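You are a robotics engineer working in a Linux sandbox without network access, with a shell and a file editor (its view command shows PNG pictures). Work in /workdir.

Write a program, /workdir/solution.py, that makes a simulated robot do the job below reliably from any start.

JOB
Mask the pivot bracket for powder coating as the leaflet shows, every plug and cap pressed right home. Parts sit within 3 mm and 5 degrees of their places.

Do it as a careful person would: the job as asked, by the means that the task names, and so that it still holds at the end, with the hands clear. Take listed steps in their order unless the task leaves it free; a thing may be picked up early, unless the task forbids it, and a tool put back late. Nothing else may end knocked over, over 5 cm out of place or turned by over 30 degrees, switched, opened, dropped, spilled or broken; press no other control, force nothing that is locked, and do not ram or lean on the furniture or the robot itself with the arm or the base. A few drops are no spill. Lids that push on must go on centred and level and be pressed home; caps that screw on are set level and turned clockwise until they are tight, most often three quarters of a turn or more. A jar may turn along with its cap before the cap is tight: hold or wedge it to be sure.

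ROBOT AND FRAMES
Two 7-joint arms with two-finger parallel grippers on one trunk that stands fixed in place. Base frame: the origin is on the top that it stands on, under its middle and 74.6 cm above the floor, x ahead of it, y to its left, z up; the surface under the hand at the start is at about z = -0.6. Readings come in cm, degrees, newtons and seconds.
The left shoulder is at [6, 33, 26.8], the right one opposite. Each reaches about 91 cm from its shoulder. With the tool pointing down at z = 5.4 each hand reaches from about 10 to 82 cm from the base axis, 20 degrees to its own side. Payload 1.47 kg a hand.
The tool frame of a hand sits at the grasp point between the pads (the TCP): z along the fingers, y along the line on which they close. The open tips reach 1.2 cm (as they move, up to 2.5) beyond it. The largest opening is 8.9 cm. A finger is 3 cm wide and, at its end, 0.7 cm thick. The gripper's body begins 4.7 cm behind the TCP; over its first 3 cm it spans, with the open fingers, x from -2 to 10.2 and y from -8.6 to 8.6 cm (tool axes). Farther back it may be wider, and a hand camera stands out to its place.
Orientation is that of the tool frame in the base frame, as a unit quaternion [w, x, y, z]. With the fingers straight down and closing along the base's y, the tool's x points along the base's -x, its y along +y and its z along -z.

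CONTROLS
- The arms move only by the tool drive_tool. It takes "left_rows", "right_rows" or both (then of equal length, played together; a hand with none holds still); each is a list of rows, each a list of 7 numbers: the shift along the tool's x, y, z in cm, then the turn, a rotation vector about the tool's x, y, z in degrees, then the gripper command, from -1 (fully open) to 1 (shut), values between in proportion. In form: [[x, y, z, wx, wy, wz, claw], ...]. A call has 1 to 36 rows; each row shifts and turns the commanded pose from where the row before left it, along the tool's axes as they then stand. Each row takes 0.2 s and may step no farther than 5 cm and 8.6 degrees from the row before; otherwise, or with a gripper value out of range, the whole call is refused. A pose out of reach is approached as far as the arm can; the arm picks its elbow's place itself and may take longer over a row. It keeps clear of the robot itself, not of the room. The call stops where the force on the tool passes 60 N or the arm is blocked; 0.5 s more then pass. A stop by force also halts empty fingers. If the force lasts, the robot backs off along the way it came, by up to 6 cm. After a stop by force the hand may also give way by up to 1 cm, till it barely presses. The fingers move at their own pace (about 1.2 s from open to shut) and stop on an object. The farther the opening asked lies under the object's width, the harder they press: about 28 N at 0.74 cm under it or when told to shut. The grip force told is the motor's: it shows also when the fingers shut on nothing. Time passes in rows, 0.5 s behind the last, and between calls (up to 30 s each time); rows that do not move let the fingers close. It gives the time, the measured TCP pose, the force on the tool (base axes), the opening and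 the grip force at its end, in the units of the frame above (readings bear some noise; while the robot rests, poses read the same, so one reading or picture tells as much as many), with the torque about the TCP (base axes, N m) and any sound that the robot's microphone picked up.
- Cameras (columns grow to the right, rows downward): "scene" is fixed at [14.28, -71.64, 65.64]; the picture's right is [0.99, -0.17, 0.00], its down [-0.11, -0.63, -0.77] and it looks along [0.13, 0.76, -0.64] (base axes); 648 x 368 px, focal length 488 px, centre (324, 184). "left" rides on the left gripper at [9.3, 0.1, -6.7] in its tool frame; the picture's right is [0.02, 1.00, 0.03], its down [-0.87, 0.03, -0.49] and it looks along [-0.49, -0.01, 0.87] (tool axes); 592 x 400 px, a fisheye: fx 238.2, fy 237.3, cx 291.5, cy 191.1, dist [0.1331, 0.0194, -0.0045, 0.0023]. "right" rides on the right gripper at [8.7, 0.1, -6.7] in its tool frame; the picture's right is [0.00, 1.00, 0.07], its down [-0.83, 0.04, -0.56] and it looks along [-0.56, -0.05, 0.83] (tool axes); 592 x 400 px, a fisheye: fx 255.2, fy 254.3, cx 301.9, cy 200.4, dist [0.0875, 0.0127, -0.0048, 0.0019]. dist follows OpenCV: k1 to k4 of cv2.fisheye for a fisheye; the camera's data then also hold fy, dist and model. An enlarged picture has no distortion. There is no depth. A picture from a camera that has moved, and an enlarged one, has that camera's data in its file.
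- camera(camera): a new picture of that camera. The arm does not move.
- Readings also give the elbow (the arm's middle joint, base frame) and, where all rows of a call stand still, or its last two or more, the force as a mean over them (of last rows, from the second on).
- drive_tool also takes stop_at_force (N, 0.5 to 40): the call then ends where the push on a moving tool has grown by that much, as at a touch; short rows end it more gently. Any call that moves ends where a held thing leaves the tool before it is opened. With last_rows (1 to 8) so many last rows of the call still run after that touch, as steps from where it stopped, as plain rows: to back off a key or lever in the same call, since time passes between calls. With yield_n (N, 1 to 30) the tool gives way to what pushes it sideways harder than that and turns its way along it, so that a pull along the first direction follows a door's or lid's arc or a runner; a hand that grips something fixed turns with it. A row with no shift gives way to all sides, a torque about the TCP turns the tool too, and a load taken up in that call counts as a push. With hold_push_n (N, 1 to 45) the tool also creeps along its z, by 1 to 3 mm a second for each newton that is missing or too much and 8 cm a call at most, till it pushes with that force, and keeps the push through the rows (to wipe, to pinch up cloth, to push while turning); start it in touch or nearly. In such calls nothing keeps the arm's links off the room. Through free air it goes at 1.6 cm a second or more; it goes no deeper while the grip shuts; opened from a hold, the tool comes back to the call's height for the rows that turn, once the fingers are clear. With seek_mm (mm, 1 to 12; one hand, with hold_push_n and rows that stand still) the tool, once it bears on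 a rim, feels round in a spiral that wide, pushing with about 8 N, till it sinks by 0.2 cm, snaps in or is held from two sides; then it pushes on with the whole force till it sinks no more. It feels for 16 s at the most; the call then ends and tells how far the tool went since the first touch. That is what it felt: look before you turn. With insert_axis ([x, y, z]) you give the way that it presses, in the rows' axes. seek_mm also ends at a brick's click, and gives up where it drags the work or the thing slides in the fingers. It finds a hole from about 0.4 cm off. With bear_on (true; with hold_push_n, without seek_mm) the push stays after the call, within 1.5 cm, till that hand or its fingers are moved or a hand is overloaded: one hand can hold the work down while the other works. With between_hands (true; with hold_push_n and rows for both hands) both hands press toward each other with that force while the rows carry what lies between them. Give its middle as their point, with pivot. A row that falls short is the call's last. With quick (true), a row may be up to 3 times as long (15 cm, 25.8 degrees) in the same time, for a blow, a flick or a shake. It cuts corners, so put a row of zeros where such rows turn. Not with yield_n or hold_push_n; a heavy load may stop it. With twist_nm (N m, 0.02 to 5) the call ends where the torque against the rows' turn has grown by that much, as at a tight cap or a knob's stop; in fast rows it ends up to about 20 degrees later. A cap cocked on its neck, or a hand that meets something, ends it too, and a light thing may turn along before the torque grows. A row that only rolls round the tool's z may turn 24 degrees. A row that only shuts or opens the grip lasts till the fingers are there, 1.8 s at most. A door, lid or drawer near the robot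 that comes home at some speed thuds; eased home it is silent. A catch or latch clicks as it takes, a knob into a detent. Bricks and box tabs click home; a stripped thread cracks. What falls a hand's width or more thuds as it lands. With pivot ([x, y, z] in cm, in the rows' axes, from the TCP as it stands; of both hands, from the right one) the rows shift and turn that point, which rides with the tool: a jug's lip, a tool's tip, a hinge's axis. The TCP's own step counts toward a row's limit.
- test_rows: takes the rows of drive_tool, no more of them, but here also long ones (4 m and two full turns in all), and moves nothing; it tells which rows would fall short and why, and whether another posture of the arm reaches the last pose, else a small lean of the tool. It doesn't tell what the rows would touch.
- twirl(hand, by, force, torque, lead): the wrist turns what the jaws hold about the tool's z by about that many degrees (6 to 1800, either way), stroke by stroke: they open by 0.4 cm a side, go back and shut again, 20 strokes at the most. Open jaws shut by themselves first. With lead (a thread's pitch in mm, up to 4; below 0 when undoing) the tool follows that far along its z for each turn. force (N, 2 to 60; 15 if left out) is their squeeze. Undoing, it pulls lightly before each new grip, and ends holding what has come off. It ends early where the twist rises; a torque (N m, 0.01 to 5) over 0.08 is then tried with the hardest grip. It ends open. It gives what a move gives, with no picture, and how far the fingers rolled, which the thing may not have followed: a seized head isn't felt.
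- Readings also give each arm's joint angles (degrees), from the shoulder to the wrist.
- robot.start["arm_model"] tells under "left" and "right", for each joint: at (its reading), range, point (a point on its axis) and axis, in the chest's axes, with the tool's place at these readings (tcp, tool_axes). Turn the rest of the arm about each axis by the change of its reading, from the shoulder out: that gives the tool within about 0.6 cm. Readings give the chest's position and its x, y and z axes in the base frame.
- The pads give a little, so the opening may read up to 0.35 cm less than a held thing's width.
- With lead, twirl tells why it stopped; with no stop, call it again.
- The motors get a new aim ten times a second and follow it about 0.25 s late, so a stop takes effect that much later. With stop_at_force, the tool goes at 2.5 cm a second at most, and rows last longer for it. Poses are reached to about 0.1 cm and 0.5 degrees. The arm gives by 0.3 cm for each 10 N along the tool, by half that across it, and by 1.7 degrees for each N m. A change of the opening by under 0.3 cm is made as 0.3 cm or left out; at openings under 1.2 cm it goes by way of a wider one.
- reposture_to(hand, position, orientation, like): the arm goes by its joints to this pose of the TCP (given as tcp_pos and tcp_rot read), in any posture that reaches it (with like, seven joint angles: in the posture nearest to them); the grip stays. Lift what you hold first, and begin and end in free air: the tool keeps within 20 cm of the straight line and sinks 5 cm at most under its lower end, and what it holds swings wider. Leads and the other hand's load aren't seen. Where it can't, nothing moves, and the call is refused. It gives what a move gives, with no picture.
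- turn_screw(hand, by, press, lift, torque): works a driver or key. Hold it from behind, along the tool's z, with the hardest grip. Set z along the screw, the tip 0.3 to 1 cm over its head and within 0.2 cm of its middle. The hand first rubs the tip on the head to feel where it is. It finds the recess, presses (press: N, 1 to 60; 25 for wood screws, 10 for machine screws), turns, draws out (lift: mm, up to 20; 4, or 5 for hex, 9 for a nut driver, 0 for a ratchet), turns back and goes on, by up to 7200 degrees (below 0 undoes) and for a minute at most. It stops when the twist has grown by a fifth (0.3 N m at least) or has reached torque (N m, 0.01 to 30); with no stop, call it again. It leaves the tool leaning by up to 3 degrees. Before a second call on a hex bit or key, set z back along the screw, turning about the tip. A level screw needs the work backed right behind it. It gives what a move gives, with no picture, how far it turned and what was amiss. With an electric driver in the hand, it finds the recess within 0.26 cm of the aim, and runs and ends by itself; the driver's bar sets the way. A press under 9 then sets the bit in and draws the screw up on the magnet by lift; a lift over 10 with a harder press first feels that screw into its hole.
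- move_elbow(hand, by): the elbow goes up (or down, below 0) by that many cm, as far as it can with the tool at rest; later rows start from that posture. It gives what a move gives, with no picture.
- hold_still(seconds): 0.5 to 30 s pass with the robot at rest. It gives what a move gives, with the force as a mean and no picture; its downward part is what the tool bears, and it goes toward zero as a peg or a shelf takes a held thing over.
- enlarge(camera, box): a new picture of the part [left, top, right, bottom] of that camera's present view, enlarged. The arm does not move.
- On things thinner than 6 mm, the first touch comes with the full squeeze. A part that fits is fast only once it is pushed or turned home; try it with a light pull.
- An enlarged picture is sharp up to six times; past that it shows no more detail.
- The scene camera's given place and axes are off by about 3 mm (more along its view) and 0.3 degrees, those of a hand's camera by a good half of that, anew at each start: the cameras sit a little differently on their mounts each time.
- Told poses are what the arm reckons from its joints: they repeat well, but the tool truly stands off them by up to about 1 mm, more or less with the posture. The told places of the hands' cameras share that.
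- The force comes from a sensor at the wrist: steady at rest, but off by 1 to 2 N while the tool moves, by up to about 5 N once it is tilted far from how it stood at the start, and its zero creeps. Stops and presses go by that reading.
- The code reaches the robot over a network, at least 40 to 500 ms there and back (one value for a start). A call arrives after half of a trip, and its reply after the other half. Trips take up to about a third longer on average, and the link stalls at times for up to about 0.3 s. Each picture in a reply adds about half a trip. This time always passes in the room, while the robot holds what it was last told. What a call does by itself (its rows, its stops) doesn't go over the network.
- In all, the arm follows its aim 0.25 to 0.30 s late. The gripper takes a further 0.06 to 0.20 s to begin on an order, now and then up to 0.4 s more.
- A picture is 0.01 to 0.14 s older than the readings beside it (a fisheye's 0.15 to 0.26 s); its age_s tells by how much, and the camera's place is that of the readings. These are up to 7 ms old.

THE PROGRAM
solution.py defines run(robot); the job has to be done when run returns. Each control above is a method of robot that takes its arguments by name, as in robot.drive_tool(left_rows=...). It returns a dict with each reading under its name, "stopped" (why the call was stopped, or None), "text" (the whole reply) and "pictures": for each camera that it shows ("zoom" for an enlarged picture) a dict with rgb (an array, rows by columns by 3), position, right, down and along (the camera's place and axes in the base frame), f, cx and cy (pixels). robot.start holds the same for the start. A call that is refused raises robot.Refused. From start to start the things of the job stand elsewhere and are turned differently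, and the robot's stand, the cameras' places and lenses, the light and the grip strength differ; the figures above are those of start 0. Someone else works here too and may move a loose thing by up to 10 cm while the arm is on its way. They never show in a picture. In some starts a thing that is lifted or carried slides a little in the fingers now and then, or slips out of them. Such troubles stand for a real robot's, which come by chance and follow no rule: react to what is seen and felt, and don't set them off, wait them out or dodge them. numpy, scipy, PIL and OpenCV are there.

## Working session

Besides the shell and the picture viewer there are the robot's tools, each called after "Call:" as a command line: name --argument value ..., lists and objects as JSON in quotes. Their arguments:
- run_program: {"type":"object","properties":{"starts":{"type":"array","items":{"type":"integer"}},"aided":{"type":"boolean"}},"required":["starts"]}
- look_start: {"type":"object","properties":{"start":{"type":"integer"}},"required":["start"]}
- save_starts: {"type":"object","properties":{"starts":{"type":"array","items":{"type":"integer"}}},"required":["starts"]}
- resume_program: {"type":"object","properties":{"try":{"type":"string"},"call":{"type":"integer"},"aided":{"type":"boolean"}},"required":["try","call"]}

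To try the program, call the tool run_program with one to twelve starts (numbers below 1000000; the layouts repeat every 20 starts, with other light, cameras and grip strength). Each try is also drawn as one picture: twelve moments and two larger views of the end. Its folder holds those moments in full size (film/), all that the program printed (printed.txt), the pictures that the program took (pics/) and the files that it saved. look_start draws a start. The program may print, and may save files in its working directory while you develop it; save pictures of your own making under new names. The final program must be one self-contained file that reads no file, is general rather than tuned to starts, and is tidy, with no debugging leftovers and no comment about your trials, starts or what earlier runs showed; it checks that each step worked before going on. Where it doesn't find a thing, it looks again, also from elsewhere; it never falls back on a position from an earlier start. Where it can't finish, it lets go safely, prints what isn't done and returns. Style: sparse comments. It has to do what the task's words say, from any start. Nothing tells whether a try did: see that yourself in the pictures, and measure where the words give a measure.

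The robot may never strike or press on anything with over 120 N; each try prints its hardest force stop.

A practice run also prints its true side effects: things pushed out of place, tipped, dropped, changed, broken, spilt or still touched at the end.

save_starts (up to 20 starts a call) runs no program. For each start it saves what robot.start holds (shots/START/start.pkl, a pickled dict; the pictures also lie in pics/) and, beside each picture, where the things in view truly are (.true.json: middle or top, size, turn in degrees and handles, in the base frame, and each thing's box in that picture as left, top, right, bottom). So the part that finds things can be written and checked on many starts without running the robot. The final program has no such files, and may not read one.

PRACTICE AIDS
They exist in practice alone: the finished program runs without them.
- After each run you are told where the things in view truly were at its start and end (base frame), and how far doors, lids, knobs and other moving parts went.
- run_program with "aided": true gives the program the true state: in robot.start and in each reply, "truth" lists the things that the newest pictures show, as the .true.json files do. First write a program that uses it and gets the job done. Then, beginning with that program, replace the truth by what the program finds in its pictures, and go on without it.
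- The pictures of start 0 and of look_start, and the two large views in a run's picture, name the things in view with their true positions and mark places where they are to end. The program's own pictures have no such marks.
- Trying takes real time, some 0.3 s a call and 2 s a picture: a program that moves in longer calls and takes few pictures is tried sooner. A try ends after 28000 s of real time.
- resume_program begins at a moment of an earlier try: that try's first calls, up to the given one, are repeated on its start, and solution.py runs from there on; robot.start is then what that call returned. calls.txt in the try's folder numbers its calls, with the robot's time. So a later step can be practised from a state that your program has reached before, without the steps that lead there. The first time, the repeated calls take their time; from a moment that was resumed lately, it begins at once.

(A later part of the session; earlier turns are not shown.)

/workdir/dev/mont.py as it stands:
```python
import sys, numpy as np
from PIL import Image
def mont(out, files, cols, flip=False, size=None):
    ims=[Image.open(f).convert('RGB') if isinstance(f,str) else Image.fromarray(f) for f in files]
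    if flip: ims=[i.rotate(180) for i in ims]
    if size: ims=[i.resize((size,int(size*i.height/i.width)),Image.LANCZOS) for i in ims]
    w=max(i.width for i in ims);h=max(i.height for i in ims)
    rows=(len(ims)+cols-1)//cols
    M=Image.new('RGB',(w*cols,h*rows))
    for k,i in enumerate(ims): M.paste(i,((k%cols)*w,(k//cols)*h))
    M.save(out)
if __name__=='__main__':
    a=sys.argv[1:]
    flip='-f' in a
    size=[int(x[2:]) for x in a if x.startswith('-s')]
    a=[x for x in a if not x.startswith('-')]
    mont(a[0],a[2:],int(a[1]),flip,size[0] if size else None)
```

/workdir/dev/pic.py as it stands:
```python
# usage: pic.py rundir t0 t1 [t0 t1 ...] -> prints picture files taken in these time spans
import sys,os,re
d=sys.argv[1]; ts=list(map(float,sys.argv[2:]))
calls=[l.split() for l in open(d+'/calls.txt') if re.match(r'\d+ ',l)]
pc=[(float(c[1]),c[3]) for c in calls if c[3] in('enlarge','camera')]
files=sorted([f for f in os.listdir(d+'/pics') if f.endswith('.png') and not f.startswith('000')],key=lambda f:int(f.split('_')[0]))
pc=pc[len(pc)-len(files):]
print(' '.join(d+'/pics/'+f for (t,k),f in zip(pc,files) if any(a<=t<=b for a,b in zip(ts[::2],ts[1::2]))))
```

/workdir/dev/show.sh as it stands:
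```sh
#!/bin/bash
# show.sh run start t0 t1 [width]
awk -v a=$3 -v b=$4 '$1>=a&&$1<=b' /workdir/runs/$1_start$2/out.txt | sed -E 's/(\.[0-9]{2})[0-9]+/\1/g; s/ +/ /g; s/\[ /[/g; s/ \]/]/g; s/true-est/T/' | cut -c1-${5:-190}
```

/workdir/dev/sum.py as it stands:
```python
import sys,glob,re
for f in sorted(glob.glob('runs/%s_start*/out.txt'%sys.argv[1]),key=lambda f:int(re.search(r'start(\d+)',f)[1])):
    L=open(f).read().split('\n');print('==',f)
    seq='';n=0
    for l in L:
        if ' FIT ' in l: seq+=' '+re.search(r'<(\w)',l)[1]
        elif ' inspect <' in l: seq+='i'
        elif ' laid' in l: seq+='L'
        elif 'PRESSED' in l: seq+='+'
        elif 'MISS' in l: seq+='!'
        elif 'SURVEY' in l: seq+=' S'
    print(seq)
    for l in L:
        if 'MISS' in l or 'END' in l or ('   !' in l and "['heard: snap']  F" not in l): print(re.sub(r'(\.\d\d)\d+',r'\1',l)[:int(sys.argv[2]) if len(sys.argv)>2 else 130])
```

```bash
cd /workdir && python3 dev/sum.py 019 130 | grep -v "heard: snap" | cut -c1-400
```

```text
== runs/019_start3/out.txt
 mi+ mi+ li+ si+ si+ si+ si+ sL siiiiiiii+ ti+ ti+ tii+ tL tiii+ wi+ wi+
 973 END 14 (<F [36.4   1.93  2.13] -7.6> <F [36.37  1.87  2.2 ] -7.7>) cpu 62 elbow 30.7
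== runs/019_start5/out.txt
 mi+ mL mi+ l! l! li+ si+ si+ s! si+ sL si+ sL si+ ti+ ti+ ti+ tL ti+ wi+ wi+
 283    ! ['heard: thud'] stopped in row 8 (left hand): the held thing left the tool; the commanded pose is now the  F [0.2 0.6 0.
 283 MISS in go : stopped in row 8 (left hand): the held thing left the tool; the commanded pose is now the measured one | [41.61 
 313 MISS in pick : the grip missed | [42.78 19.12  5.68] -89.99 0 [ -5.    4.8  25.2 144.3  -3.8  31.8 -66.9] 2.88 0.1 ['pick']
 515    ! [] stopped in row 7 (left hand): the held thing left the tool; the commanded pose is now the  F [0.2 0.8 0.7]
 515 MISS in go : stopped in row 7 (left hand): the held thing left the tool; the commanded pose is now the measured one | [32.91 
1202 END 14 (<F [36.11 -8.83  2.01] -9.0> <F [36.07 -8.75  2.07] -9.2>) cpu 76 elbow 34.2
== runs/019_start8/out.txt
 mi+ mi+ li+ si+ si+ si+ si+ si+ ti!+ ti!! ti!!!! ti!!!! S! S! S! S! wi!!!! wL w! w! w!L wi+
 592    ! [] stopped in row 1 (right hand): the arm was blocked; the commanded pose is now the measured F [-2.2 -1.7  3.9]
 598 MISS in press : the part stands 6.0 mm proud | [35.24  4.44  9.93] 171.57 0 [  36.7   11.8   15.5  125.8   -4.3   42.8 -116.5
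 681    ! [] stopped in row 2 (right hand): the arm was blocked (hand on something outside); the comman F [-0.3 -0.4  0.3]
 689 MISS in press : the part stands -5.9 mm proud | [37.92 -5.3  10.17] 191.02 0 [  25.4    2.8   15.5  136.5   -1.1   41.2 -149.
 698 MISS in press : the part is not on its seat | [35.94 -4.34 19.51] 164.42 0 [  25.3   -8.4   17.8  131.2    3.2   57.2 -123.1]
 766 MISS in press : the part stands 12.7 mm proud | [37.78 -5.28 10.08] 176.21 0 [  21.9    2.6   19.1  137.2   -1.4   40.4 -134.
 790 MISS in press : the part stands 11.7 mm proud | [37.71 -5.37  9.92] 176.21 0 [  21.5    2.6   19.5  137.6   -1.    39.9 -134.
 814 MISS in press : the part stands 11.2 mm proud | [37.62 -5.35  9.92] 176.21 0 [  21.4    2.5   19.8  137.6   -1.6   40.1 -133.
 837 MISS in press : the part stands 11.5 mm proud | [37.75 -5.29 10.09] 175.64 0 [  21.     2.5   20.1  137.3   -1.1   40.4 -134.
 892 MISS in rest : a pose is out of reach | [ 30.93 -26.44  31.59] 76.71 14.01 [ 116.7  -68.6  -43.4  127.3  136.1  -94.6 -175.5]
 896 MISS in rest : a pose is out of reach | [ 34.93 -25.24  16.28] 76.60 -0.43 [ 126.1  -65.5  -72.2  135.   119.7  -84.8 -173. ]
 901 MISS in rest : a pose is out of reach | [ 34.93 -25.17  25.53] 76.60 0.37 [ 127.   -62.8  -61.2  125.2  128.1  -94.6 -175.6] 
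 905 MISS in rest : a pose is out of reach | [ 34.82 -25.12  16.13] 76.03 0.30 [ 125.6  -65.3  -72.1  135.5  119.8  -83.9 -172.5] 
 909 MISS in survey : a pose is out of reach | [ 34.73 -24.96  26.14] 75.94 0.07 [ 127.2  -61.6  -60.8  124.5  129.   -94.8 -175.1
 914 MISS in survey : a pose is out of reach | [ 30.18 -40.92  28.4 ] -40.31 20.05 [ 62.1 -45.1 -35.2 139.7 135.4 -77.9 -96. ] 8.8
 920 MISS in survey : a pose is out of reach | [ 31.71 -41.24  32.38] 44.45 20.24 [  85.8  -73.8  -41.5  125.8  133.9  -94.6 -175.
 925 MISS in survey : a pose is out of reach | [ 30.27 -40.84  29.32] -40.42 20.04 [  55.5  -41.5  -32.1  137.3  139.1  -75.5 -101
 984 MISS in rest : a pose is out of reach | [ 31.66 -21.88  30.51] 80.99 5.19 [ 128.8  -59.4  -52.7  122.2  135.6  -94.7 -175.5] 
 987 MISS in rest : a pose is out of reach | [ 33.54 -20.95  16.31] 80.99 0.09 [ 132.6  -59.8  -73.2  134.6  122.5  -79.9 -172.2] 
 992 MISS in rest : a pose is out of reach | [ 33.39 -20.8   28.14] 80.75 -0.22 [ 134.6  -57.1  -60.8  120.4  132.3  -94.7 -175.3]
 997 MISS in rest : a pose is out of reach | [ 33.46 -20.87  15.99] 80.50 0.23 [ 132.9  -60.6  -73.5  134.8  122.1  -79.9 -171.3] 
1442 MISS in rest : a pose is out of reach | [ 34.14 -34.76  31.24] 55.41 11.23 [ 101.2  -65.1  -48.5  123.1  133.8  -94.7 -175.1]
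1446 MISS in go : a pose is out of reach | [ 42.  -34.6  14.8] 31.33 24.82 [  92.1  -66.5  -69.6  141.9  108.7  -60.9 -151.2] 2.99
1479 MISS in rest : a pose is out of reach | [ 33.93 -35.52  31.31] 54.66 11.95 [  99.6  -66.1  -47.7  123.7  133.6  -94.8 -175.4]
1571 END 10 (<F [36.56 -0.45  2.17] 14.5> <F [36.52 -0.46  2.27] 14.4>) cpu 288 elbow 20.62
== runs/019_start9/out.txt
 miii+ mi+ li+ si+ si+ si+ si+ s! s! s! s! s! s! s! S S S s! S tiiiii+ t! tiiiii+ tiiiiiiii+ t! t! t! t! S S S S w! wii+ w! w! w! w! w! S w! w! S S S
 201    ! [] stopped in row 2 (left hand): the arm was blocked; the commanded pose is now the measured  F [ 0.1 -0.4 -1. ]
 499 MISS in fit_one : the part cannot be taken from here | [14.82 16.42 11.51] -152.77 50 [  30.6  -19.5  -11.6  164.2   32.    7
 514 MISS in fit_one : the part cannot be taken from here | [ 3.84 13.75 15.88] 121.41 -5 [-14.7 -30.7 100.  117.4  30.1  64.8 -50
 519 MISS in rest : a pose is out of reach | [ 4.29  4.3  17.2 ] 121.53 -2.36 [ 21.7 -33.6  65.7 138.   32.6  63.4 -55.2] 3.0 0.0 
 532 MISS in fit_one : the part cannot be taken from here | [14.72 16.15 11.47] -152.94 50 [  31.   -19.4  -11.3  164.3   32.5   7
 545 MISS in fit_one : the part cannot be taken from here | [ 3.83 13.69 15.96] 121.41 -5 [ 56.1   9.1  39.  119.2  -9.5  58.5 -20
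 550 MISS in rest : a pose is out of reach | [ 4.24  4.47 17.03] 121.18 -2.40 [ 54.9 -15.6  37.1 139.6   9.7  55.4 -36.1] 3.0 0.1 
 565 MISS in fit_one : the part cannot be taken from here | [14.73 16.17 11.51] -152.79 50 [  31.   -19.5  -11.5  164.3   32.5   7
 669 MISS in fit_one : the part is no longer there | [ 40.52 -29.96  16.78] 90.04 -5 [-18.2 -20.9  25.3 146.4   4.4  53.4 -87.2] 3
 821 MISS in pick : the fingers met something | [ 41.88 -46.37   4.88] 59.72 -9.97 [ -7.2   5.3  -9.7 144.6 -16.2  33.5 -62.8] 2.2
1032 MISS in fit_one : the part cannot be taken from here | [ 41.85 -43.8   18.12] 99.33 -5 [  -9.5  -16.7   -4.9  142.7   -7.5   
1040 MISS in fit_one : the part cannot be taken from here | [ 41.7  -43.57  18.2 ] 99.52 -5 [  -7.1  -17.2   -6.9  142.9   -8.2   
1047 MISS in fit_one : the part cannot be taken from here | [ 41.73 -43.52  18.22] 99.50 -5 [  -4.6  -17.4   -9.2  143.    -9.3   
1064 MISS in pick : the fingers met something | [ 41.83 -46.46   4.72] 45.54 -0.34 [ -8.1   4.2 -12.1 147.    1.   28.8 -66.6] 2.2
1209 MISS in fit_one : the part cannot be taken from here | [ 45.62 -35.11  16.78] 144.26 -5 [  -6.8  -12.3    4.8  141.6   -2.5  
1299 MISS in pick : the fingers met something | [ 39.58 -32.81   4.84] -83.32 55.00 [ 42.2  15.9 -13.3 142.8 -53.8  62.7 155.6] 3.
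1305 MISS in fit_one : the part is no longer there | [ 36.35 -23.86  16.15] -67.73 -5 [ 47.6 -29.8 -33.1 152.4 -13.3  53.9  93.8] 
1322 MISS in pick : the fingers met something | [ 39.55 -32.6    4.67] -83.50 54.90 [ 37.9  16.1  -8.7 142.4 -54.4  63.6 156.7] 3.
1337 MISS in pick : the fingers met something | [ 39.48 -33.05   4.85] -83.65 55.10 [ 37.1  15.6  -8.4 142.9 -55.   63.7 156.9] 3.
1353 MISS in pick : the fingers met something | [ 39.53 -32.96   4.83] -83.29 54.91 [ 36.7  15.4  -8.  143.  -55.2  63.6 156.6] 3.
1403 MISS in pick : the fingers met something | [ 39.53 -33.09   4.83] -83.65 54.74 [-79.8 -40.9 112.  147.1 -17.4  42.3 128.7] 2.
1418 MISS in fit_one : the part is no longer there | [ 36.04 -18.75  16.25] 81.39 -5 [-10.8 -24.8  37.2 147.4  12.7  55.9 -65.4] 2
1534 END 11 (<F [33.35 -7.44  1.75] 30.3> <F [33.31 -7.4   1.76] 30.3>) cpu 253 elbow 29.89
== runs/019_start10/out.txt
 mi+ mi+ li+ si+ si+ si+ si+ si+ ti+ ti+ tL ti+ t! tL ti+ wi+ wi+
 749 MISS in fit_one : the part is no longer there | [ 38.69 -14.39  16.15] 114.23 -5 [  81.4   26.1  -62.9  110.3 -158.2  -58.7  
 988 END 14 (<F [36.82 -3.71  2.  ] -9.6> <F [36.73 -3.72  2.07] -9.7>) cpu 59 elbow 33.9
== runs/019_start11/out.txt
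 mi+ mL mi+ liiiiiiiii!L li+ si+ si+ si+ si+ si+ tL ti+ tii+ ti! t! ti+ S tL ti+ w! wi+ w! w! w! w! S S S S
 378 MISS in insert : the part does not go on | [29.39  2.28  9.61] -180.00 5.15 [  54.3   -1.1   -3.4  141.6    6.    43.  -133.7
 988 MISS in press : the part is not on its seat | [22.54  8.07 19.39] 150.15 0 [-12.6 -15.   76.9 125.8  16.9  58.6 -95.3] 2.99 0
 998 MISS in fit_one : the part cannot be taken from here | [ 20.09 -28.7   18.42] 95.25 -5 [ -13.9  -86.2   28.9  170.5   24.1   
1207 MISS in fit_one : the part cannot be taken from here | [ 23.79 -16.42  17.06] 96.71 -5 [ 16.7 -46.7  28.1 160.6  17.3  66.2 -
1282 MISS in fit_one : the part cannot be taken from here | [ 23.01 -16.7   18.65] 126.40 -5 [ 37.7 -48.6  10.  162.2   2.4  66.3 
1298 MISS in fit_one : the part cannot be taken from here | [ 24.72 -21.66  19.1 ] -100.25 -5 [ 36.2  34.3  47.8  86.6 -27.2  75.4
1308 MISS in fit_one : the part cannot be taken from here | [ 24.62 -21.57  18.85] -100.24 -5 [ 36.3  34.4  47.8  87.  -27.5  75.3
1322 MISS in fit_one : the part cannot be taken from here | [ 24.24 -15.91  18.86] 97.24 -5 [ -1.2 -55.2  41.4 156.2  29.3  74.9 -
1495 END 13 (<F [28.89  2.29  2.35] 0.5> <F [28.84  2.18  2.42] 0.2>) cpu 151 elbow 30.0
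== runs/019_start12/out.txt
 mi+ mi+ li+ si+ si+ si! si+ s! s! s! s! s! S sL si+ S S S ti! ti! ti+ ti! S t! t! t! t! t! t! t! t! t! t! t! t! t! t! t! t! t! t! t! t! t! t! t! t! t! w! w! w! w! w! S! S! S! S!!
 195    ! [] stopped in row 1 (left hand): the arm was blocked; the commanded pose is now the measured  F [-1.2 -0.4 -0.1]
 429 MISS in press : the part is not on its seat | [ 34.05 -16.72  18.18] -140.99 0 [ 21.3  29.4  48.3  95.9 -24.1  65.4 -65. ] 3.
 498 MISS in fit_one : the part cannot be taken from here | [20.24 29.88 15.91] -61.60 -5 [-23.  -86.7  36.2 172.6  30.8  93.5 -80
 507 MISS in fit_one : the part cannot be taken from here | [20.26 29.9  16.04] -61.64 -5 [-15.1 -81.4  29.9 173.2  24.5  88.9 -73
 515 MISS in fit_one : the part cannot be taken from here | [20.2  29.92 16.07] -61.58 -5 [-12.3 -80.8  27.9 173.6  22.5  88.1 -70
 524 MISS in fit_one : the part cannot be taken from here | [20.2  29.94 16.03] -61.48 -5 [-10.  -79.5  25.9 173.7  20.4  87.  -68
 533 MISS in fit_one : the part cannot be taken from here | [20.25 29.99 16.01] -61.44 -5 [ -7.8 -77.9  23.8 173.8  18.4  85.9 -66
 830 MISS in press : the part is not on its seat | [37.69 -9.28 18.54] 158.75 0 [  18.2  -11.8   17.9  136.2    4.5   55.  -125.4]
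 880 MISS in press : the part is not on its seat | [37.66 -9.3  18.47] 158.75 0 [  20.   -11.5   16.1  136.2    4.3   55.  -125.2]
 989 MISS in press : the part is not on its seat | [37.6  -9.24 18.74] 158.75 0 [  25.9  -11.8   10.7  136.4    2.5   55.  -123.9]
1028 MISS in fit_one : the part cannot be taken from here | [41.51 -6.93 15.5 ] 92.24 -5 [ 21.3   1.8  16.8 127.1  -5.7  54.2 -50.
1041 MISS in fit_one : the part cannot be taken from here | [40.39 -5.37 17.79] 94.83 -5 [ 22.1   0.1  18.4 124.9  -4.6  58.1 -51.
1052 MISS in fit_one : the part cannot be taken from here | [ 40.71 -12.61  17.92] 86.08 -5 [ 16.2  -7.4  15.8 132.6  -2.4  57.6 -
1071 MISS in fit_one : the part is no longer there | [ -7.91 -27.01  15.04] 47.97 25 [131.4 -78.9  53.6 169.   27.   87.   94. ] 3
1079 MISS in fit_one : the part is no longer there | [ -4.62 -61.37  15.4 ] 36.34 -5 [171.9 -88.5  63.5 152.7  66.9  95.4 160.3] 3
1087 MISS in rest : a pose is out of reach | [ 26.54 -44.71  31.9 ] -272.09 16.17 [ 175.5 -105.9   22.5  118.2   22.3  165.2  103.
1095 MISS in rest : a pose is out of reach | [ 28.16 -45.98  29.9 ] -132.13 9.56 [ 156.1 -115.8   -5.7  119.2   22.2  171.4  -47.5
1099 MISS in rest : a pose is out of reach | [ 29.02 -46.48  30.51] -131.74 6.77 [ 158.3 -114.    -3.3  118.3   26.7  172.6  -42.1
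1103 MISS in rest : a pose is out of reach | [ 29.83 -47.04  30.51] -131.68 4.92 [ 159.6 -113.5   -1.4  117.2   30.4  173.6  -37.8
1107 MISS in rest : a pose is out of reach | [ 30.46 -47.4   29.73] -131.69 3.49 [ 166.1 -115.     2.7  119.7   41.9  171.6  -21.6
1110 MISS in rest : a pose is out of reach | [ 30.95 -47.69  29.16] -131.84 2.31 [ 167.7 -115.6    4.4  120.3   45.6  171.7  -17. 
1114 MISS in rest : a pose is out of reach | [ 31.26 -47.89  28.75] -131.83 1.58 [ 175.3 -115.9    9.8  123.1   53.4  167.2   -4.4
1118 MISS in rest : a pose is out of reach | [ 31.44 -48.08  28.65] -131.84 0.97 [ 175.4 -115.7   10.5  122.8   54.3  167.5   -3.6
1122 MISS in rest : a pose is out of reach | [ 31.56 -48.15  28.56] -131.84 0.15 [ 175.4 -115.6   10.8  123.1   55.   167.8   -3.2
1125 MISS in rest : a pose is out of reach | [ 31.65 -48.25  28.51] -131.84 0.15 [ 175.3 -115.7   10.8  123.1   55.4  167.9   -2.8
1129 MISS in rest : a pose is out of reach | [ 31.74 -48.23  28.41] -131.84 0.15 [ 175.3 -115.9   10.8  123.1   55.8  168.    -2.4
1132 MISS in rest : a pose is out of reach | [ 31.78 -48.28  28.4 ] -131.84 -0.19 [ 174.6 -115.9   10.6  122.7   55.4  168.7   -3.
1136 MISS in rest : a pose is out of reach | [ 31.78 -48.35  28.41] -131.84 -0.19 [ 175.3 -115.7   11.2  122.9   55.9  168.1   -2.
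1140 MISS in rest : a pose is out of reach | [ 31.76 -48.39  28.46] -131.84 -0.19 [ 175.4 -115.6   11.3  122.9   56.1  168.    -2.
1143 MISS in rest : a pose is out of reach | [ 31.73 -48.4   28.46] -132.35 -0.15 [ 175.4 -115.6   11.3  123.    56.2  168.    -1.
1147 MISS in rest : a pose is out of reach | [ 31.77 -48.45  28.47] -132.35 -0.15 [ 174.5 -115.7   10.7  122.7   55.8  168.5   -2.
1151 MISS in rest : a pose is out of reach | [ 31.78 -48.49  28.4 ] -132.35 -0.15 [ 175.4 -115.7   11.4  123.    56.4  167.9   -1.
1154 MISS in rest : a pose is out of reach | [ 31.73 -48.48  28.39] -132.35 -0.43 [ 174.5 -115.8   10.7  123.3   56.2  168.5   -2.
1158 MISS in rest : a pose is out of reach | [ 31.74 -48.5   28.35] -132.35 -0.25 [ 175.4 -115.8   11.4  123.1   56.4  167.9   -1.
1162 MISS in rest : a pose is out of reach | [ 31.71 -48.55  28.38] -132.35 -0.25 [ 174.5 -115.8   10.8  122.9   56.1  168.4   -2.
1164 MISS in look_closely : there is no viewpoint | [ 31.69 -48.56  32.38] -132.35 -0.25 [ 175.3 -107.9   11.3  116.4   53.1  166.
1176 MISS in look_closely : there is no viewpoint | [ 31.71 -48.55  36.36] -132.35 -0.25 [ 175.4 -100.2   11.2  109.3   51.4  166.
1187 MISS in look_closely : there is no viewpoint | [ 31.74 -48.59  40.39] -132.35 -0.25 [175.  -92.5  10.8 101.3  51.  166.3  -3.
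1199 MISS in look_closely : there is no viewpoint | [ 31.7  -48.68  44.38] -132.35 -0.25 [174.  -84.7  10.   92.5  52.1 167.5  -1.
1210 MISS in look_closely : there is no viewpoint | [ 31.7  -48.75  48.36] -132.35 -0.25 [172.5 -76.7   8.9  82.6  55.4 169.6   1.
1224    ! [] stopped in row 10 (right hand): the arm was blocked (arm near the robot's body); the comma F [-1.1  0.6  0.2]
1224 MISS in survey : stopped in row 10 (right hand): the arm was blocked (arm near the robot's body); the commanded pose is now t
1228 MISS in survey : a pose is out of reach | [ 31.6  -46.31  48.94] -69.91 6.70 [175.4 -78.    3.5  87.4  55.7 168.5 -59. ] 8.88
1231 MISS in survey : a pose is out of reach | [ 31.68 -46.21  52.42] -65.79 7.02 [175.6 -70.7   2.9  78.8  61.6 169.8 -56.7] 8.88
1234 MISS in survey : a pose is out of reach | [ 31.56 -45.77  54.3 ] -63.27 8.30 [175.8 -66.9   1.4  74.9  65.6 170.7 -55.4] 8.88
1238 MISS in rest : a pose is out of reach | [ 31.63 -45.76  54.48] -63.51 7.61 [174.2 -66.2   0.7  73.5  66.6 172.4 -55.9] 8.88 0
1240 END 8 (<F [38.47 -5.14  1.53] 9.0> <F [38.6  -5.05  1.43] 8.8>) cpu 154 elbow 18.67
== runs/019_start13/out.txt
 mi+ mii+ l! li+ si+ si+ si+ si+ sL si+ ti+ ti!+ t! t! t! t! t! ti+ t! ti!! S tL t! ti+ wi+ wi+
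 222    ! [] stopped in row 2 (left hand): the arm was blocked; the commanded pose is now the measured  F [ 0.   0.1 -0.1]
 222 MISS in pick : the fingers met something | [23.38 24.51  7.82] -164.80 9.77 [-94.2  99.  104.5 167.6 -67.6 102.4 -89.1] 3.0 0
 669 MISS in press : the part stands 5.6 mm proud | [32.24 -5.18  9.04] 46.66 0 [ 31.9  -3.   14.9 145.8   1.3  37.1  -1. ] 0.0 17
 706 MISS in pick : the fingers met something | [ 35.31 -39.91   4.35] 60.10 0.0 [ -3.9  -8.9 -10.2 163.2  -3.6  25.7 -70.9] 2.2 0
 728    ! [] stopped in row 4 (right hand): the held thing left the tool; the commanded pose is now the F [-0.7  0.1  0.8]
 728 MISS in pick : stopped in row 4 (right hand): the held thing left the tool; the commanded pose is now the measured one | [ 40
 743 MISS in pick : the fingers met something | [ 35.2  -39.84   4.11] 59.90 -0.25 [  2.1  -8.7 -16.6 163.3  -6.3  25.3 -68.5] 2.2
 759 MISS in pick : the fingers met something | [ 40.38 -36.85   4.37] 88.54 0.24 [  9.5  -1.1 -16.1 154.5  -0.2  26.4 -94.9] 2.2 
 768 MISS in pick : the part has moved | [ 35.08 -40.31   7.29] 60.00 0 [ -4.8 -15.8 -10.3 162.4  -5.2  33.2 -70.2] 2.2 0.0 ['pick
 841 MISS in pick : the fingers met something | [ 35.23 -39.76   4.13] 59.90 0.15 [ 10.8  -9.3 -26.  163.3  -9.3  25.4 -66.4] 2.2 
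 893 MISS in press : the part stands -4.6 mm proud | [28.17 -8.07  9.11] 168.40 0 [  52.   -12.    -3.9  155.2   -1.2   36.9 -119.
 900 MISS in press : the part is not on its seat | [26.14 -8.2  18.48] 184.95 0 [  55.2  -27.2   -4.1  150.1   -2.2   56.8 -132.4]
 970 MISS in fit_one : the part is no longer there | [ 39.21 -11.05  17.57] 89.31 -5 [ 25.4  -7.9   9.8 134.   -3.2  56.8 -52.5] 2
1175 END 14 (<F [35.   -9.23  1.41] 35.1> <F [35.01 -9.24  1.43] 35.0>) cpu 105 elbow 23.31
```

```bash
cd /workdir && dev/show.sh 019 8 540 770 230; echo; dev/show.sh 019 12 780 990 230; cat runs/019_start8/printed.txt | head -5; cat dev/lib.py dev/ins.py dev/t11.py
```

```text
 545 picked [0.02 -0. 2.09] lean 1 w 1.33 16.7 T [0.02 -0.01 0.04] tilt 0
 553 inspect < yaw 195 tilt -1 dheld [0.01 -0.04 0.02] dlean -1.6 s0.48 dframe [0.07 0.04 -0.02] w 1.33 16.4 T [-0.06 -0.01 0.05] tilt 1
 560 push 5 0.99/3 0.98/10 lat [-0.01 0.01 0.] 3N
 562 slid [0.15 -0.1 -0.31] tilt err 20 F [0.9 0.4 6.2] 1.33 16.1
 564 push 17 0.87/12 0.26/6 0.25/16 0.15/18 lat [0.12 -0.08 -0.] 3N
 571 seated True T [-0.29 -0.21 1.73] tilt 20
 592 ! [] stopped in row 1 (right hand): the arm was blocked; the commanded pose is now the measured F [-2.2 -1.7 3.9]
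 592 push 50 2.19/4 2.16/8 2.08/13 2.04/16 2.00/20 1.95/25 1.89/28 1.83/32 1.79/34 1.68/38 1.52/41 1.29/42 1.15/43 1.07/45 1.11/4 lat [-0.44 0.08 0.02] 3N
 596 push 12 1.10/7 1.12/10 1.10/16 lat [-0.13 0. 0.01] 8N
 598 MISS in press : the part stands 6.0 mm proud | [35.24 4.44 9.93] 171.57 0 [36.7 11.8 15.5 125.8 -4.3 42.8 -116.5] 0.0 22.5 ['press']
 604 seated True T [0.03 0.02 0.65] tilt 3
 618 ! ['heard: snap'] F [3.9 1.8 25.7]
 618 push 50 1.15/6 1.14/12 1.13/17 1.10/22 1.04/26 0.99/32 0.43/26 lat [0. -0.09 -0.] 5N
 620 PRESSED <stud [0. 5.]> T [0.03 0.02 -0.05] tilt 1
 620 FIT <thin cap [39.59 -36.11 3.05] tilt 1 h -123 s0.90>
 626 looked right [0, 0, 0, 3, 2] 2s
 626 plan seat <thin cap [39.66 -36.23 2.81] tilt 1 h 31 s0.87> T [-0.06 0.03 0.19] tilt 0 -> (0.10 <H 1.3 2.2> ([39.66 -36.23 4.86] 60 0)) 1s
 641 picked [0. -0. 2.02] lean 0 w 1.12 13.2 T [0.16 0.16 0.19] tilt 0
 648 inspect < yaw 195 tilt -0 dheld [-0. -0.05 0.] dlean -0.7 s0.78 dframe [-0.13 -0.05 -0.03] w 1.12 12.2 T [-0.17 -0.04 0.16] tilt 1
 657 push 5 0.47/2 0.21/4 0.10/8 lat [-0.08 0.03 0.] 1N
 658 push 17 0.03/10 lat [-0.05 0.03 0.] 0N
 663 seated True T [0.4 0.22 1.72] tilt 23
 681 ! [] stopped in row 2 (right hand): the arm was blocked (hand on something outside); the comman F [-0.3 -0.4 0.3]
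 681 push 50 2.19/6 2.18/10 2.16/14 2.14/19 2.14/24 2.11/28 2.08/33 1.97/33 1.86/34 1.78/37 1.59/0 lat [-0.63 0.17 0.06] 0N
 687 push 12 -0.09/0 lat [0.02 0.01 -0.] 0N
 689 MISS in press : the part stands -5.9 mm proud | [37.92 -5.3 10.17] 191.02 0 [25.4 2.8 15.5 136.5 -1.1 41.2 -149.3] 0.0 22.5 ['press']
 696 seated False T [1.54 1.1 -0.45] tilt 105
 698 seated False T [1.54 1.1 -0.45] tilt 105
 698 MISS in press : the part is not on its seat | [35.94 -4.34 19.51] 164.42 0 [25.3 -8.4 17.8 131.2 3.2 57.2 -123.1] 2.99 0.1 ['press']
 701 FIT <thin cap [34.8 -33.19 2.8] tilt 1 h 63 s0.64>
 707 looked right [0, 0, 0, 2, 2] 1s
 707 plan seat <thin cap [34.76 -33.13 3.08] tilt 0 h -65 s0.90> T [0.04 -0.07 -0.08] tilt 0 -> (0.10 <H 1.3 2.2> ([34.76 -33.13 5.13] 75 0)) 1s
 726 picked [0.02 0. 2.09] lean -0 w 1.12 11.1 T [0.04 -0.01 -0.07] tilt 0
 732 inspect < yaw 195 tilt 0 dheld [0. -0.03 0.01] dlean -1.3 s0.81 dframe [-0.07 -0.01 -0.02] w 1.12 11.3 T [0.08 0.05 -0.09] tilt 0
 740 push 5 0.42/5 0.34/12 lat [-0.02 0.02 -0.] 5N
 742 push 17 0.23/13 0.17/18 lat [0.02 -0.01 -0.] 2N
 749 seated True T [0.17 0.1 1.52] tilt 9
 764 push 50 1.97/6 1.94/15 1.94/18 1.90/23 1.85/29 1.79/34 1.78/41 1.78/46 1.77/50 lat [0.25 -0.12 -0.01] 9N
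 766 MISS in press : the part stands 12.7 mm proud | [37.78 -5.28 10.08] 176.21 0 [21.9 2.6 19.1 137.2 -1.4 40.4 -134.1] 0.0 20.0 ['press']

 784 looked right [1, 0, 1, 4, 2] 2s
 784 plan seat <thin cap [43.2 -40.93 2.21] tilt 0 h -34 s0.94> T [-0. 0.03 0.09] tilt 0 -> (0.35 <H 1.3 2.2> ([43.78 -40.77 4.05] 15 10)) 2s
 804 picked [-0.92 -0. 1.66] lean -10 w 1.2 6.5 T [0.01 0.03 0.13] tilt 0
 812 inspect < yaw 180 tilt 10 dheld [0.05 0.03 0.07] dlean -2.4 s0.67 dframe [-0.19 -0.03 -0.05] w 1.2 6.3 T [0.07 -0.02 0.08] tilt 0
 819 slid [-0.27 0.08 -0.19] tilt err 16 F [0.5 -1.4 3.1] 1.32 11.0
 820 slid [-0.52 0.06 -0.35] tilt err 31 F [1.3 -0.5 4.5] 1.32 11.0
 820 push 5 0.91/4 0.63/4 0.32/5 lat [-0.04 0.02 -0.01] 2N
 821 slid [-0.65 0.1 -0.48] tilt err 38 F [-0.6 0.7 5.4] 1.28 10.5
 821 push 17 0.01/6 lat [0.01 -0.02 0.] 1N
 827 seated False T [1.54 -0.18 -0.63] tilt 89
 830 seated False T [1.54 -0.18 -0.63] tilt 89
 830 MISS in press : the part is not on its seat | [37.69 -9.28 18.54] 158.75 0 [18.2 -11.8 17.9 136.2 4.5 55. -125.4] 3.04 0.1 ['press']
 832 FIT <thin cap [41.56 -35.55 2.21] tilt 0 h 64 s0.94>
 837 looked right [1, 0, 1, 3, 2] 2s
 837 plan seat <thin cap [41.52 -35.49 2.21] tilt 0 h 21 s0.94> T [-0.02 -0.01 0.09] tilt 0 -> (0.37 <H 1.3 2.2> ([42.1 -35.34 4.05] 15 10)) 2s
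 856 picked [-0.89 0. 1.72] lean -10 w 1.15 6.7 T [0.02 0.06 0.09] tilt 0
 864 slid [-0.06 0.17 0.01] tilt err -0 F [-0.6 -0.4 -0.8] 1.15 6.7
 864 inspect < yaw 180 tilt 10 dheld [0.02 0.05 0.03] dlean -1.7 s0.78 dframe [-0.27 -0.05 -0.07] w 1.15 6.7 T [0.05 0.06 0.1] tilt 0
 869 push 5 1.03/5 lat [-0.11 0.05 -0.02] 1N
 870 slid [-0.24 0.12 -0.2] tilt err 9 F [1.5 0.4 5.2] 1.28 8.6
 871 slid [-0.32 0.14 -0.43] tilt err 14 F [1.5 0.5 5.5] 1.28 9.1
 872 slid [-0.74 0.13 -0.73] tilt err 34 F [0.5 1.3 3.6] 1.28 8.5
 872 push 17 0.79/6 0.47/6 -0.05/4 lat [0.15 0.01 0.03] 2N
 878 seated False T [1.46 -0.16 -0.64] tilt 90
 880 seated False T [1.46 -0.16 -0.64] tilt 90
 880 MISS in press : the part is not on its seat | [37.66 -9.3 18.47] 158.75 0 [20. -11.5 16.1 136.2 4.3 55. -125.2] 3.04 0.1 ['press']
 883 FIT <thin cap [38.31 -41.5 2.21] tilt 0 h -95 s0.93>
 888 looked right [1, 0, 1, 2, 2] 1s
 888 plan seat <thin cap [38.31 -41.5 2.21] tilt 0 h -13 s0.95> T [-0.01 -0. 0.09] tilt 0 -> (0.10 <H 1.3 2.2> ([38.51 -41.15 4.26] 60 0)) 0s
 904 picked [-0.39 0. 2.06] lean 0 w 1.11 7.4 T [-0.01 0.03 0.04] tilt 0
 911 inspect < yaw 180 tilt -0 dheld [0.01 0.09 0.02] dlean -2.2 s0.60 dframe [0. -0.01 0.05] w 1.11 7.4 T [0.04 -0.07 0.08] tilt 0
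 919 push 5 0.45/3 0.30/7 lat [-0.04 0.02 0.] 2N
 920 slid [0.05 0.09 -0.14] tilt err 0 F [-0.5 0.4 7.5] 1.28 10.4
 921 slid [-0.05 0.13 -0.36] tilt err -2 F [1.6 2.8 2.9] 1.28 10.7
 921 push 17 0.14/8 -0.28/4 lat [0.04 0. -0.] 3N
 929 seated True T [-0.04 0.02 1.24] tilt 1
 940 ! ['heard: snap'] F [-2.4 2.2 16.3]
 940 push 50 1.35/2 1.33/9 1.28/15 1.18/18 1.13/22 0.52/17 lat [-0.11 -0.28 -0.01] 3N
 943 PRESSED <stud [0. 5.]> T [-0.04 0.02 0.14] tilt 0
 943 FIT <thin cap [34.68 -37.59 2.21] tilt 0 h 131 s0.96>
 949 looked right [1, 0, 1, 1, 2] 2s
 949 plan seat <thin cap [34.7 -37.57 2.21] tilt 0 h -48 s0.95> T [-0. -0.03 0.09] tilt 0 -> (0.16 <H 1.3 2.2> ([34.7 -37.57 3.96] 60 0)) 1s
 965 picked [0.02 -0. 1.64] lean -0 w 1.28 9.2 T [-0.01 -0.03 0.05] tilt 0
 971 inspect < yaw 195 tilt 0 dheld [0.05 -0.03 0.05] dlean -0.4 s0.54 dframe [-0.17 -0.03 0.] w 1.28 8.9 T [0.12 0.12 0.14] tilt 0
 977 slid [-0.03 0.12 -0.19] tilt err 3 F [-1.6 0.4 5.8] 1.28 9.2
 977 push 5 1.04/2 0.90/7 lat [-0.1 -0.04 -0.] 1N
 978 slid [-0.03 0.1 -0.5] tilt err 4 F [-0.2 1.2 5.5] 1.28 9.4
 979 slid [-0.21 0.08 -0.65] tilt err 6 F [1.7 1.7 5.1] 1.28 9.1
 980 slid [-0.23 0.03 -1.04] tilt err 8 F [0.6 1.9 5.8] 1.28 8.4
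 980 push 17 0.59/6 0.34/6 -0.05/7 lat [0.03 -0.06 -0.] 2N
 987 seated False T [1.57 -0.33 -0.61] tilt 90
 989 seated False T [1.57 -0.33 -0.61] tilt 90
 989 MISS in press : the part is not on its seat | [37.6 -9.24 18.74] 158.75 0 [25.9 -11.8 10.7 136.4 2.5 55. -123.9] 3.04 0.0 ['press']
Not done: a stud has no thin cap pressed home.
Not done: a stud has no thin cap pressed home.
Not done: a stud has no thin cap pressed home.
Not done: a pin has no wide cap pressed home.
import pickle,time,json,glob,sys
sys.path.insert(0,'/workdir/dev')
for _f in sorted(glob.glob('/workdir/src/*.py')): exec(compile(open(_f).read(),_f,'exec'))
from mont import mont
np.set_printoptions(suppress=True,linewidth=200,precision=2)
def start_views(i):
    s=pickle.load(open(f'/workdir/shots/{i}/start.pkl','rb'))
    class R: start=s
    o=[]
    for h in ('left','right'):
        a=Arm(R,h);o.append(View(s['pictures'][h],a.tcp,a.axes,8.88,a.mount))
    return o
def truth(i):
    T={}
    for c in ['scene','left','right']:
        for t in json.load(open(f'/workdir/shots/{i}/pics/000_{c}.true.json'))['things']: T[(t['name'],tuple(t['centre']))]=t
    return list(T.values())
def dots(im,uv,col=(255,0,255),r=12):
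    for q in np.reshape(uv,(-1,2)):
        if np.abs(q).max()<3000: cv2.circle(im,tuple((q*16).round().astype(int)),r,col,-1,cv2.LINE_AA,4)
    return im
S10=[0,1,2,4,5,7,9,13,16,17]
def load(i,run='007'):
    log,T,M=pickle.load(open(f'/workdir/runs/{run}_start{i}/log.pkl','rb'));V=[]
    for d in log:
        v=View.__new__(View);v.__dict__.update(d);v.correct(M[d['hand']=='right']);V.append(v)
    return V,T
from lib import *
import glob,pickle
def ins(pat='runs/*/ins*.pkl'):
    out=[]
    for f in sorted(glob.glob('/workdir/'+pat)):
        d=pickle.load(open(f,'rb'));v=View.__new__(View);v.__dict__=d['view'];d['view']=v;k=d['kind']=KINDS[d['kind']]
        p=Palette.__new__(Palette);p.gain=d['gain'];p.last_wood=d['wood'];p.bench=Bench(Frame(*d['frame']),[]);d['pal']=p
        d['before']=Part(k,*d['before']);d['taken']=Part(k,*d['taken']);d['name']=f.split('/')[-2][1:].replace('_start','s')+'t%d'%d['t'];d['seat']=p.bench.seats[d['seat']]
        out.append(d)
    return out
def crop(d,img=None,half=2.8,size=300,parts=()):
    v=d['view'];g=d['before'].carried(v.tcp,v.tool);c=v.project(g.centre);h=half*v.pixels_per_cm(g.centre);z=size/2/h
    im=(255*(v.rgb/255.)**0.5).astype(np.uint8) if img is None else img
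    o=cv2.warpAffine(im,np.c_[np.eye(2)*z,size/2-c*z],(size,size))
    if o.ndim==2:o=np.dstack([o]*3)
    o=np.ascontiguousarray(o)
    for p,vv,col in parts:
        for q in (p.contour(vv)[1]-c)*z+size/2: cv2.circle(o,tuple(int(round(x)) for x in q),1,col,-1)
    cv2.putText(o,d['name'],(2,12),0,0.45,(255,255,255));return o
END={0:(1.81,"31.0 11.1 32.0 -8.9 31.1 1.1 41.5 -2.9 41.1 6.1 35.8 6.3 31.5 -3.9 31.0 6.1 36.3 -3.7 40.8 12.05 41.8 -8.9 36.1 1.3"),
1:(2.24,"35.7 -12.6 37.0 -22.5 45.5 -7.2 35.2 -2.6 46.3 -16.2 35.5 -7.6 40.2 -7.2 36.4 -17.6 41.2 -17.2 44.9 -1.2 46.8 -22.2 40.7 -12.2"),
2:(2.0,"31.8 8.5 31.4 -11.5 31.2 -1.5 41.3 -6.2 41.5 2.8 31.5 3.5 36.1 -6.6 36.3 3.4 31.3 -6.5 41.2 -12.2 41.6 8.8 36.2 -1.6"),
3:(2.22,"30.5 -7.4 33.1 12.4 31.4 2.6 42.1 5.7 30.9 -2.4 35.7 -3.1 37.0 6.8 32.3 7.5 42.9 11.6 40.1 -9.2 36.3 1.9"),
5:(2.04,"31.1 -8.0 29.9 -17.9 41.9 -5.2 33.1 1.8 30.5 -13.0 36.9 -3.9 35.3 -13.7 32.1 -3.1 42.9 0.7 39.5 -20.0 36.1 -8.8"),
6:(1.6,"32.3 -4.4 30.9 -14.3 43.2 -1.8 41.6 -10.7 34.5 5.4 38.2 -0.4 36.3 -10.2 33.4 0.5 31.6 -9.4 44.3 4.1 40.5 -16.6 37.3 -5.3")}
def true_frame(d):
    s=int(d['name'].split('s')[1].split('t')[0]);z,t=END[s];P=np.array(t.split(),float).reshape(-1,2)
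    F=Frame(*d['frame']);L=np.array([x.local.centre for x in d['pal'].bench.seats[2:]])
    L=L[np.linalg.norm(F.world(L)[None,:,:2]-P[:,None],axis=2).argmin(1)]
    from scipy.optimize import least_squares
    x=least_squares(lambda x:(Frame(np.r_[x[:2],z],x[2]).world(L)[:,:2]-P).ravel(),np.r_[F.origin[:2],F.yaw]).x
    return Frame(np.r_[x[:2],z],x[2])
from ins import *
D=ins('runs/017*/ins*.pkl')
for d in D: d['F']=true_frame(d)
def fpart(d,ratio,lean,along):
    v,k=d['view'],d['kind'];guess=d['before'].carried(v.tcp,v.tool);sight=unit(guess.centre-v.eye)
    def priors(centre, axis):
        slide = centre - guess.centre
        return np.r_[slide / 0.3, slide @ sight / along, (axis @ v.tool - d['taken'].axis) / np.radians([lean, 0.3, lean])]
    sq = v if k.is_plug else v.squashed(np.clip(v.opening / 2 / k.radius, 0.5, 1))
    im=d['pal'].strength(v,k)
    if ratio: im=100*im/(d['pal'].balanced(v,0.8).max(-1)+ratio-1)
    d['sq']=sq
    return refine(guess,[sq],[im],priors,WIDE_SEARCH)
def fframe(d,s,sw):
    v=d['view'];F=Frame(*d['frame']);way=d['seat'].part(F).axis
    pr=(lambda x:x/[0.04,0.04,0.015]) if s is None else (lambda x:np.r_[x/s,x@way/sw])
    x,ag=fit_bracket([v],lambda x:Frame(F.origin+x,F.yaw),pr,np.zeros(3),(0.35,0.2,0.1,0.07))
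    return Frame(F.origin+x,F.yaw)
def err(d,p,F):
    v=d['view'];way=d['seat'].part(F).axis;e=(d['seat'].part(F).centre-p.centre)-(d['seat'].part(d['F']).centre-d['truth']['centre'])
    return np.r_[e@np.array([np.cross(v.tool[:,1],way),v.tool[:,1],way]).T,between(p.axis,-Z)-d['truth']['tilt'],p.score]
if __name__=='__main__':
  FS={o:[fframe(d,*o) for d in D] for o in [(None,0),(0.06,0.02),(0.06,0.04),(0.06,1),(0.15,1)]}
  PS={o:[fpart(d,*o) for d in D] for o in [(0,1,0.02),(1,1,0.02),(15,1,0.02),(1,2.5,0.02),(1,2.5,0.05)]}
  def rep(po,fo):
    E=np.array([err(d,p,F) for d,p,F in zip(D,PS[po],FS[fo])]);print(po,fo)
    for ks in ([BLUE],[GREEN,RED],[YELLOW,ORANGE]):
        e=E[[d['kind'] in ks for d in D]];print('    ',ks[0].name,'mean',e.mean(0),'sd',e.std(0)[:4],'max',np.abs(e).max(0)[:4],'minscore %.2f'%e[:,4].min())
  for fo in FS: rep((1,1,0.02),fo)
  for po in PS: rep(po,(0.06,0.04))
```

```bash
cd /workdir && python3 dev/mont.py /tmp/m.png 3 -s600 $(python3 dev/pic.py runs/019_start12 808 813 860 865 908 912 968 972) $(python3 dev/pic.py runs/019_start8 549 554 644 649)
```

```text
(no output)
```

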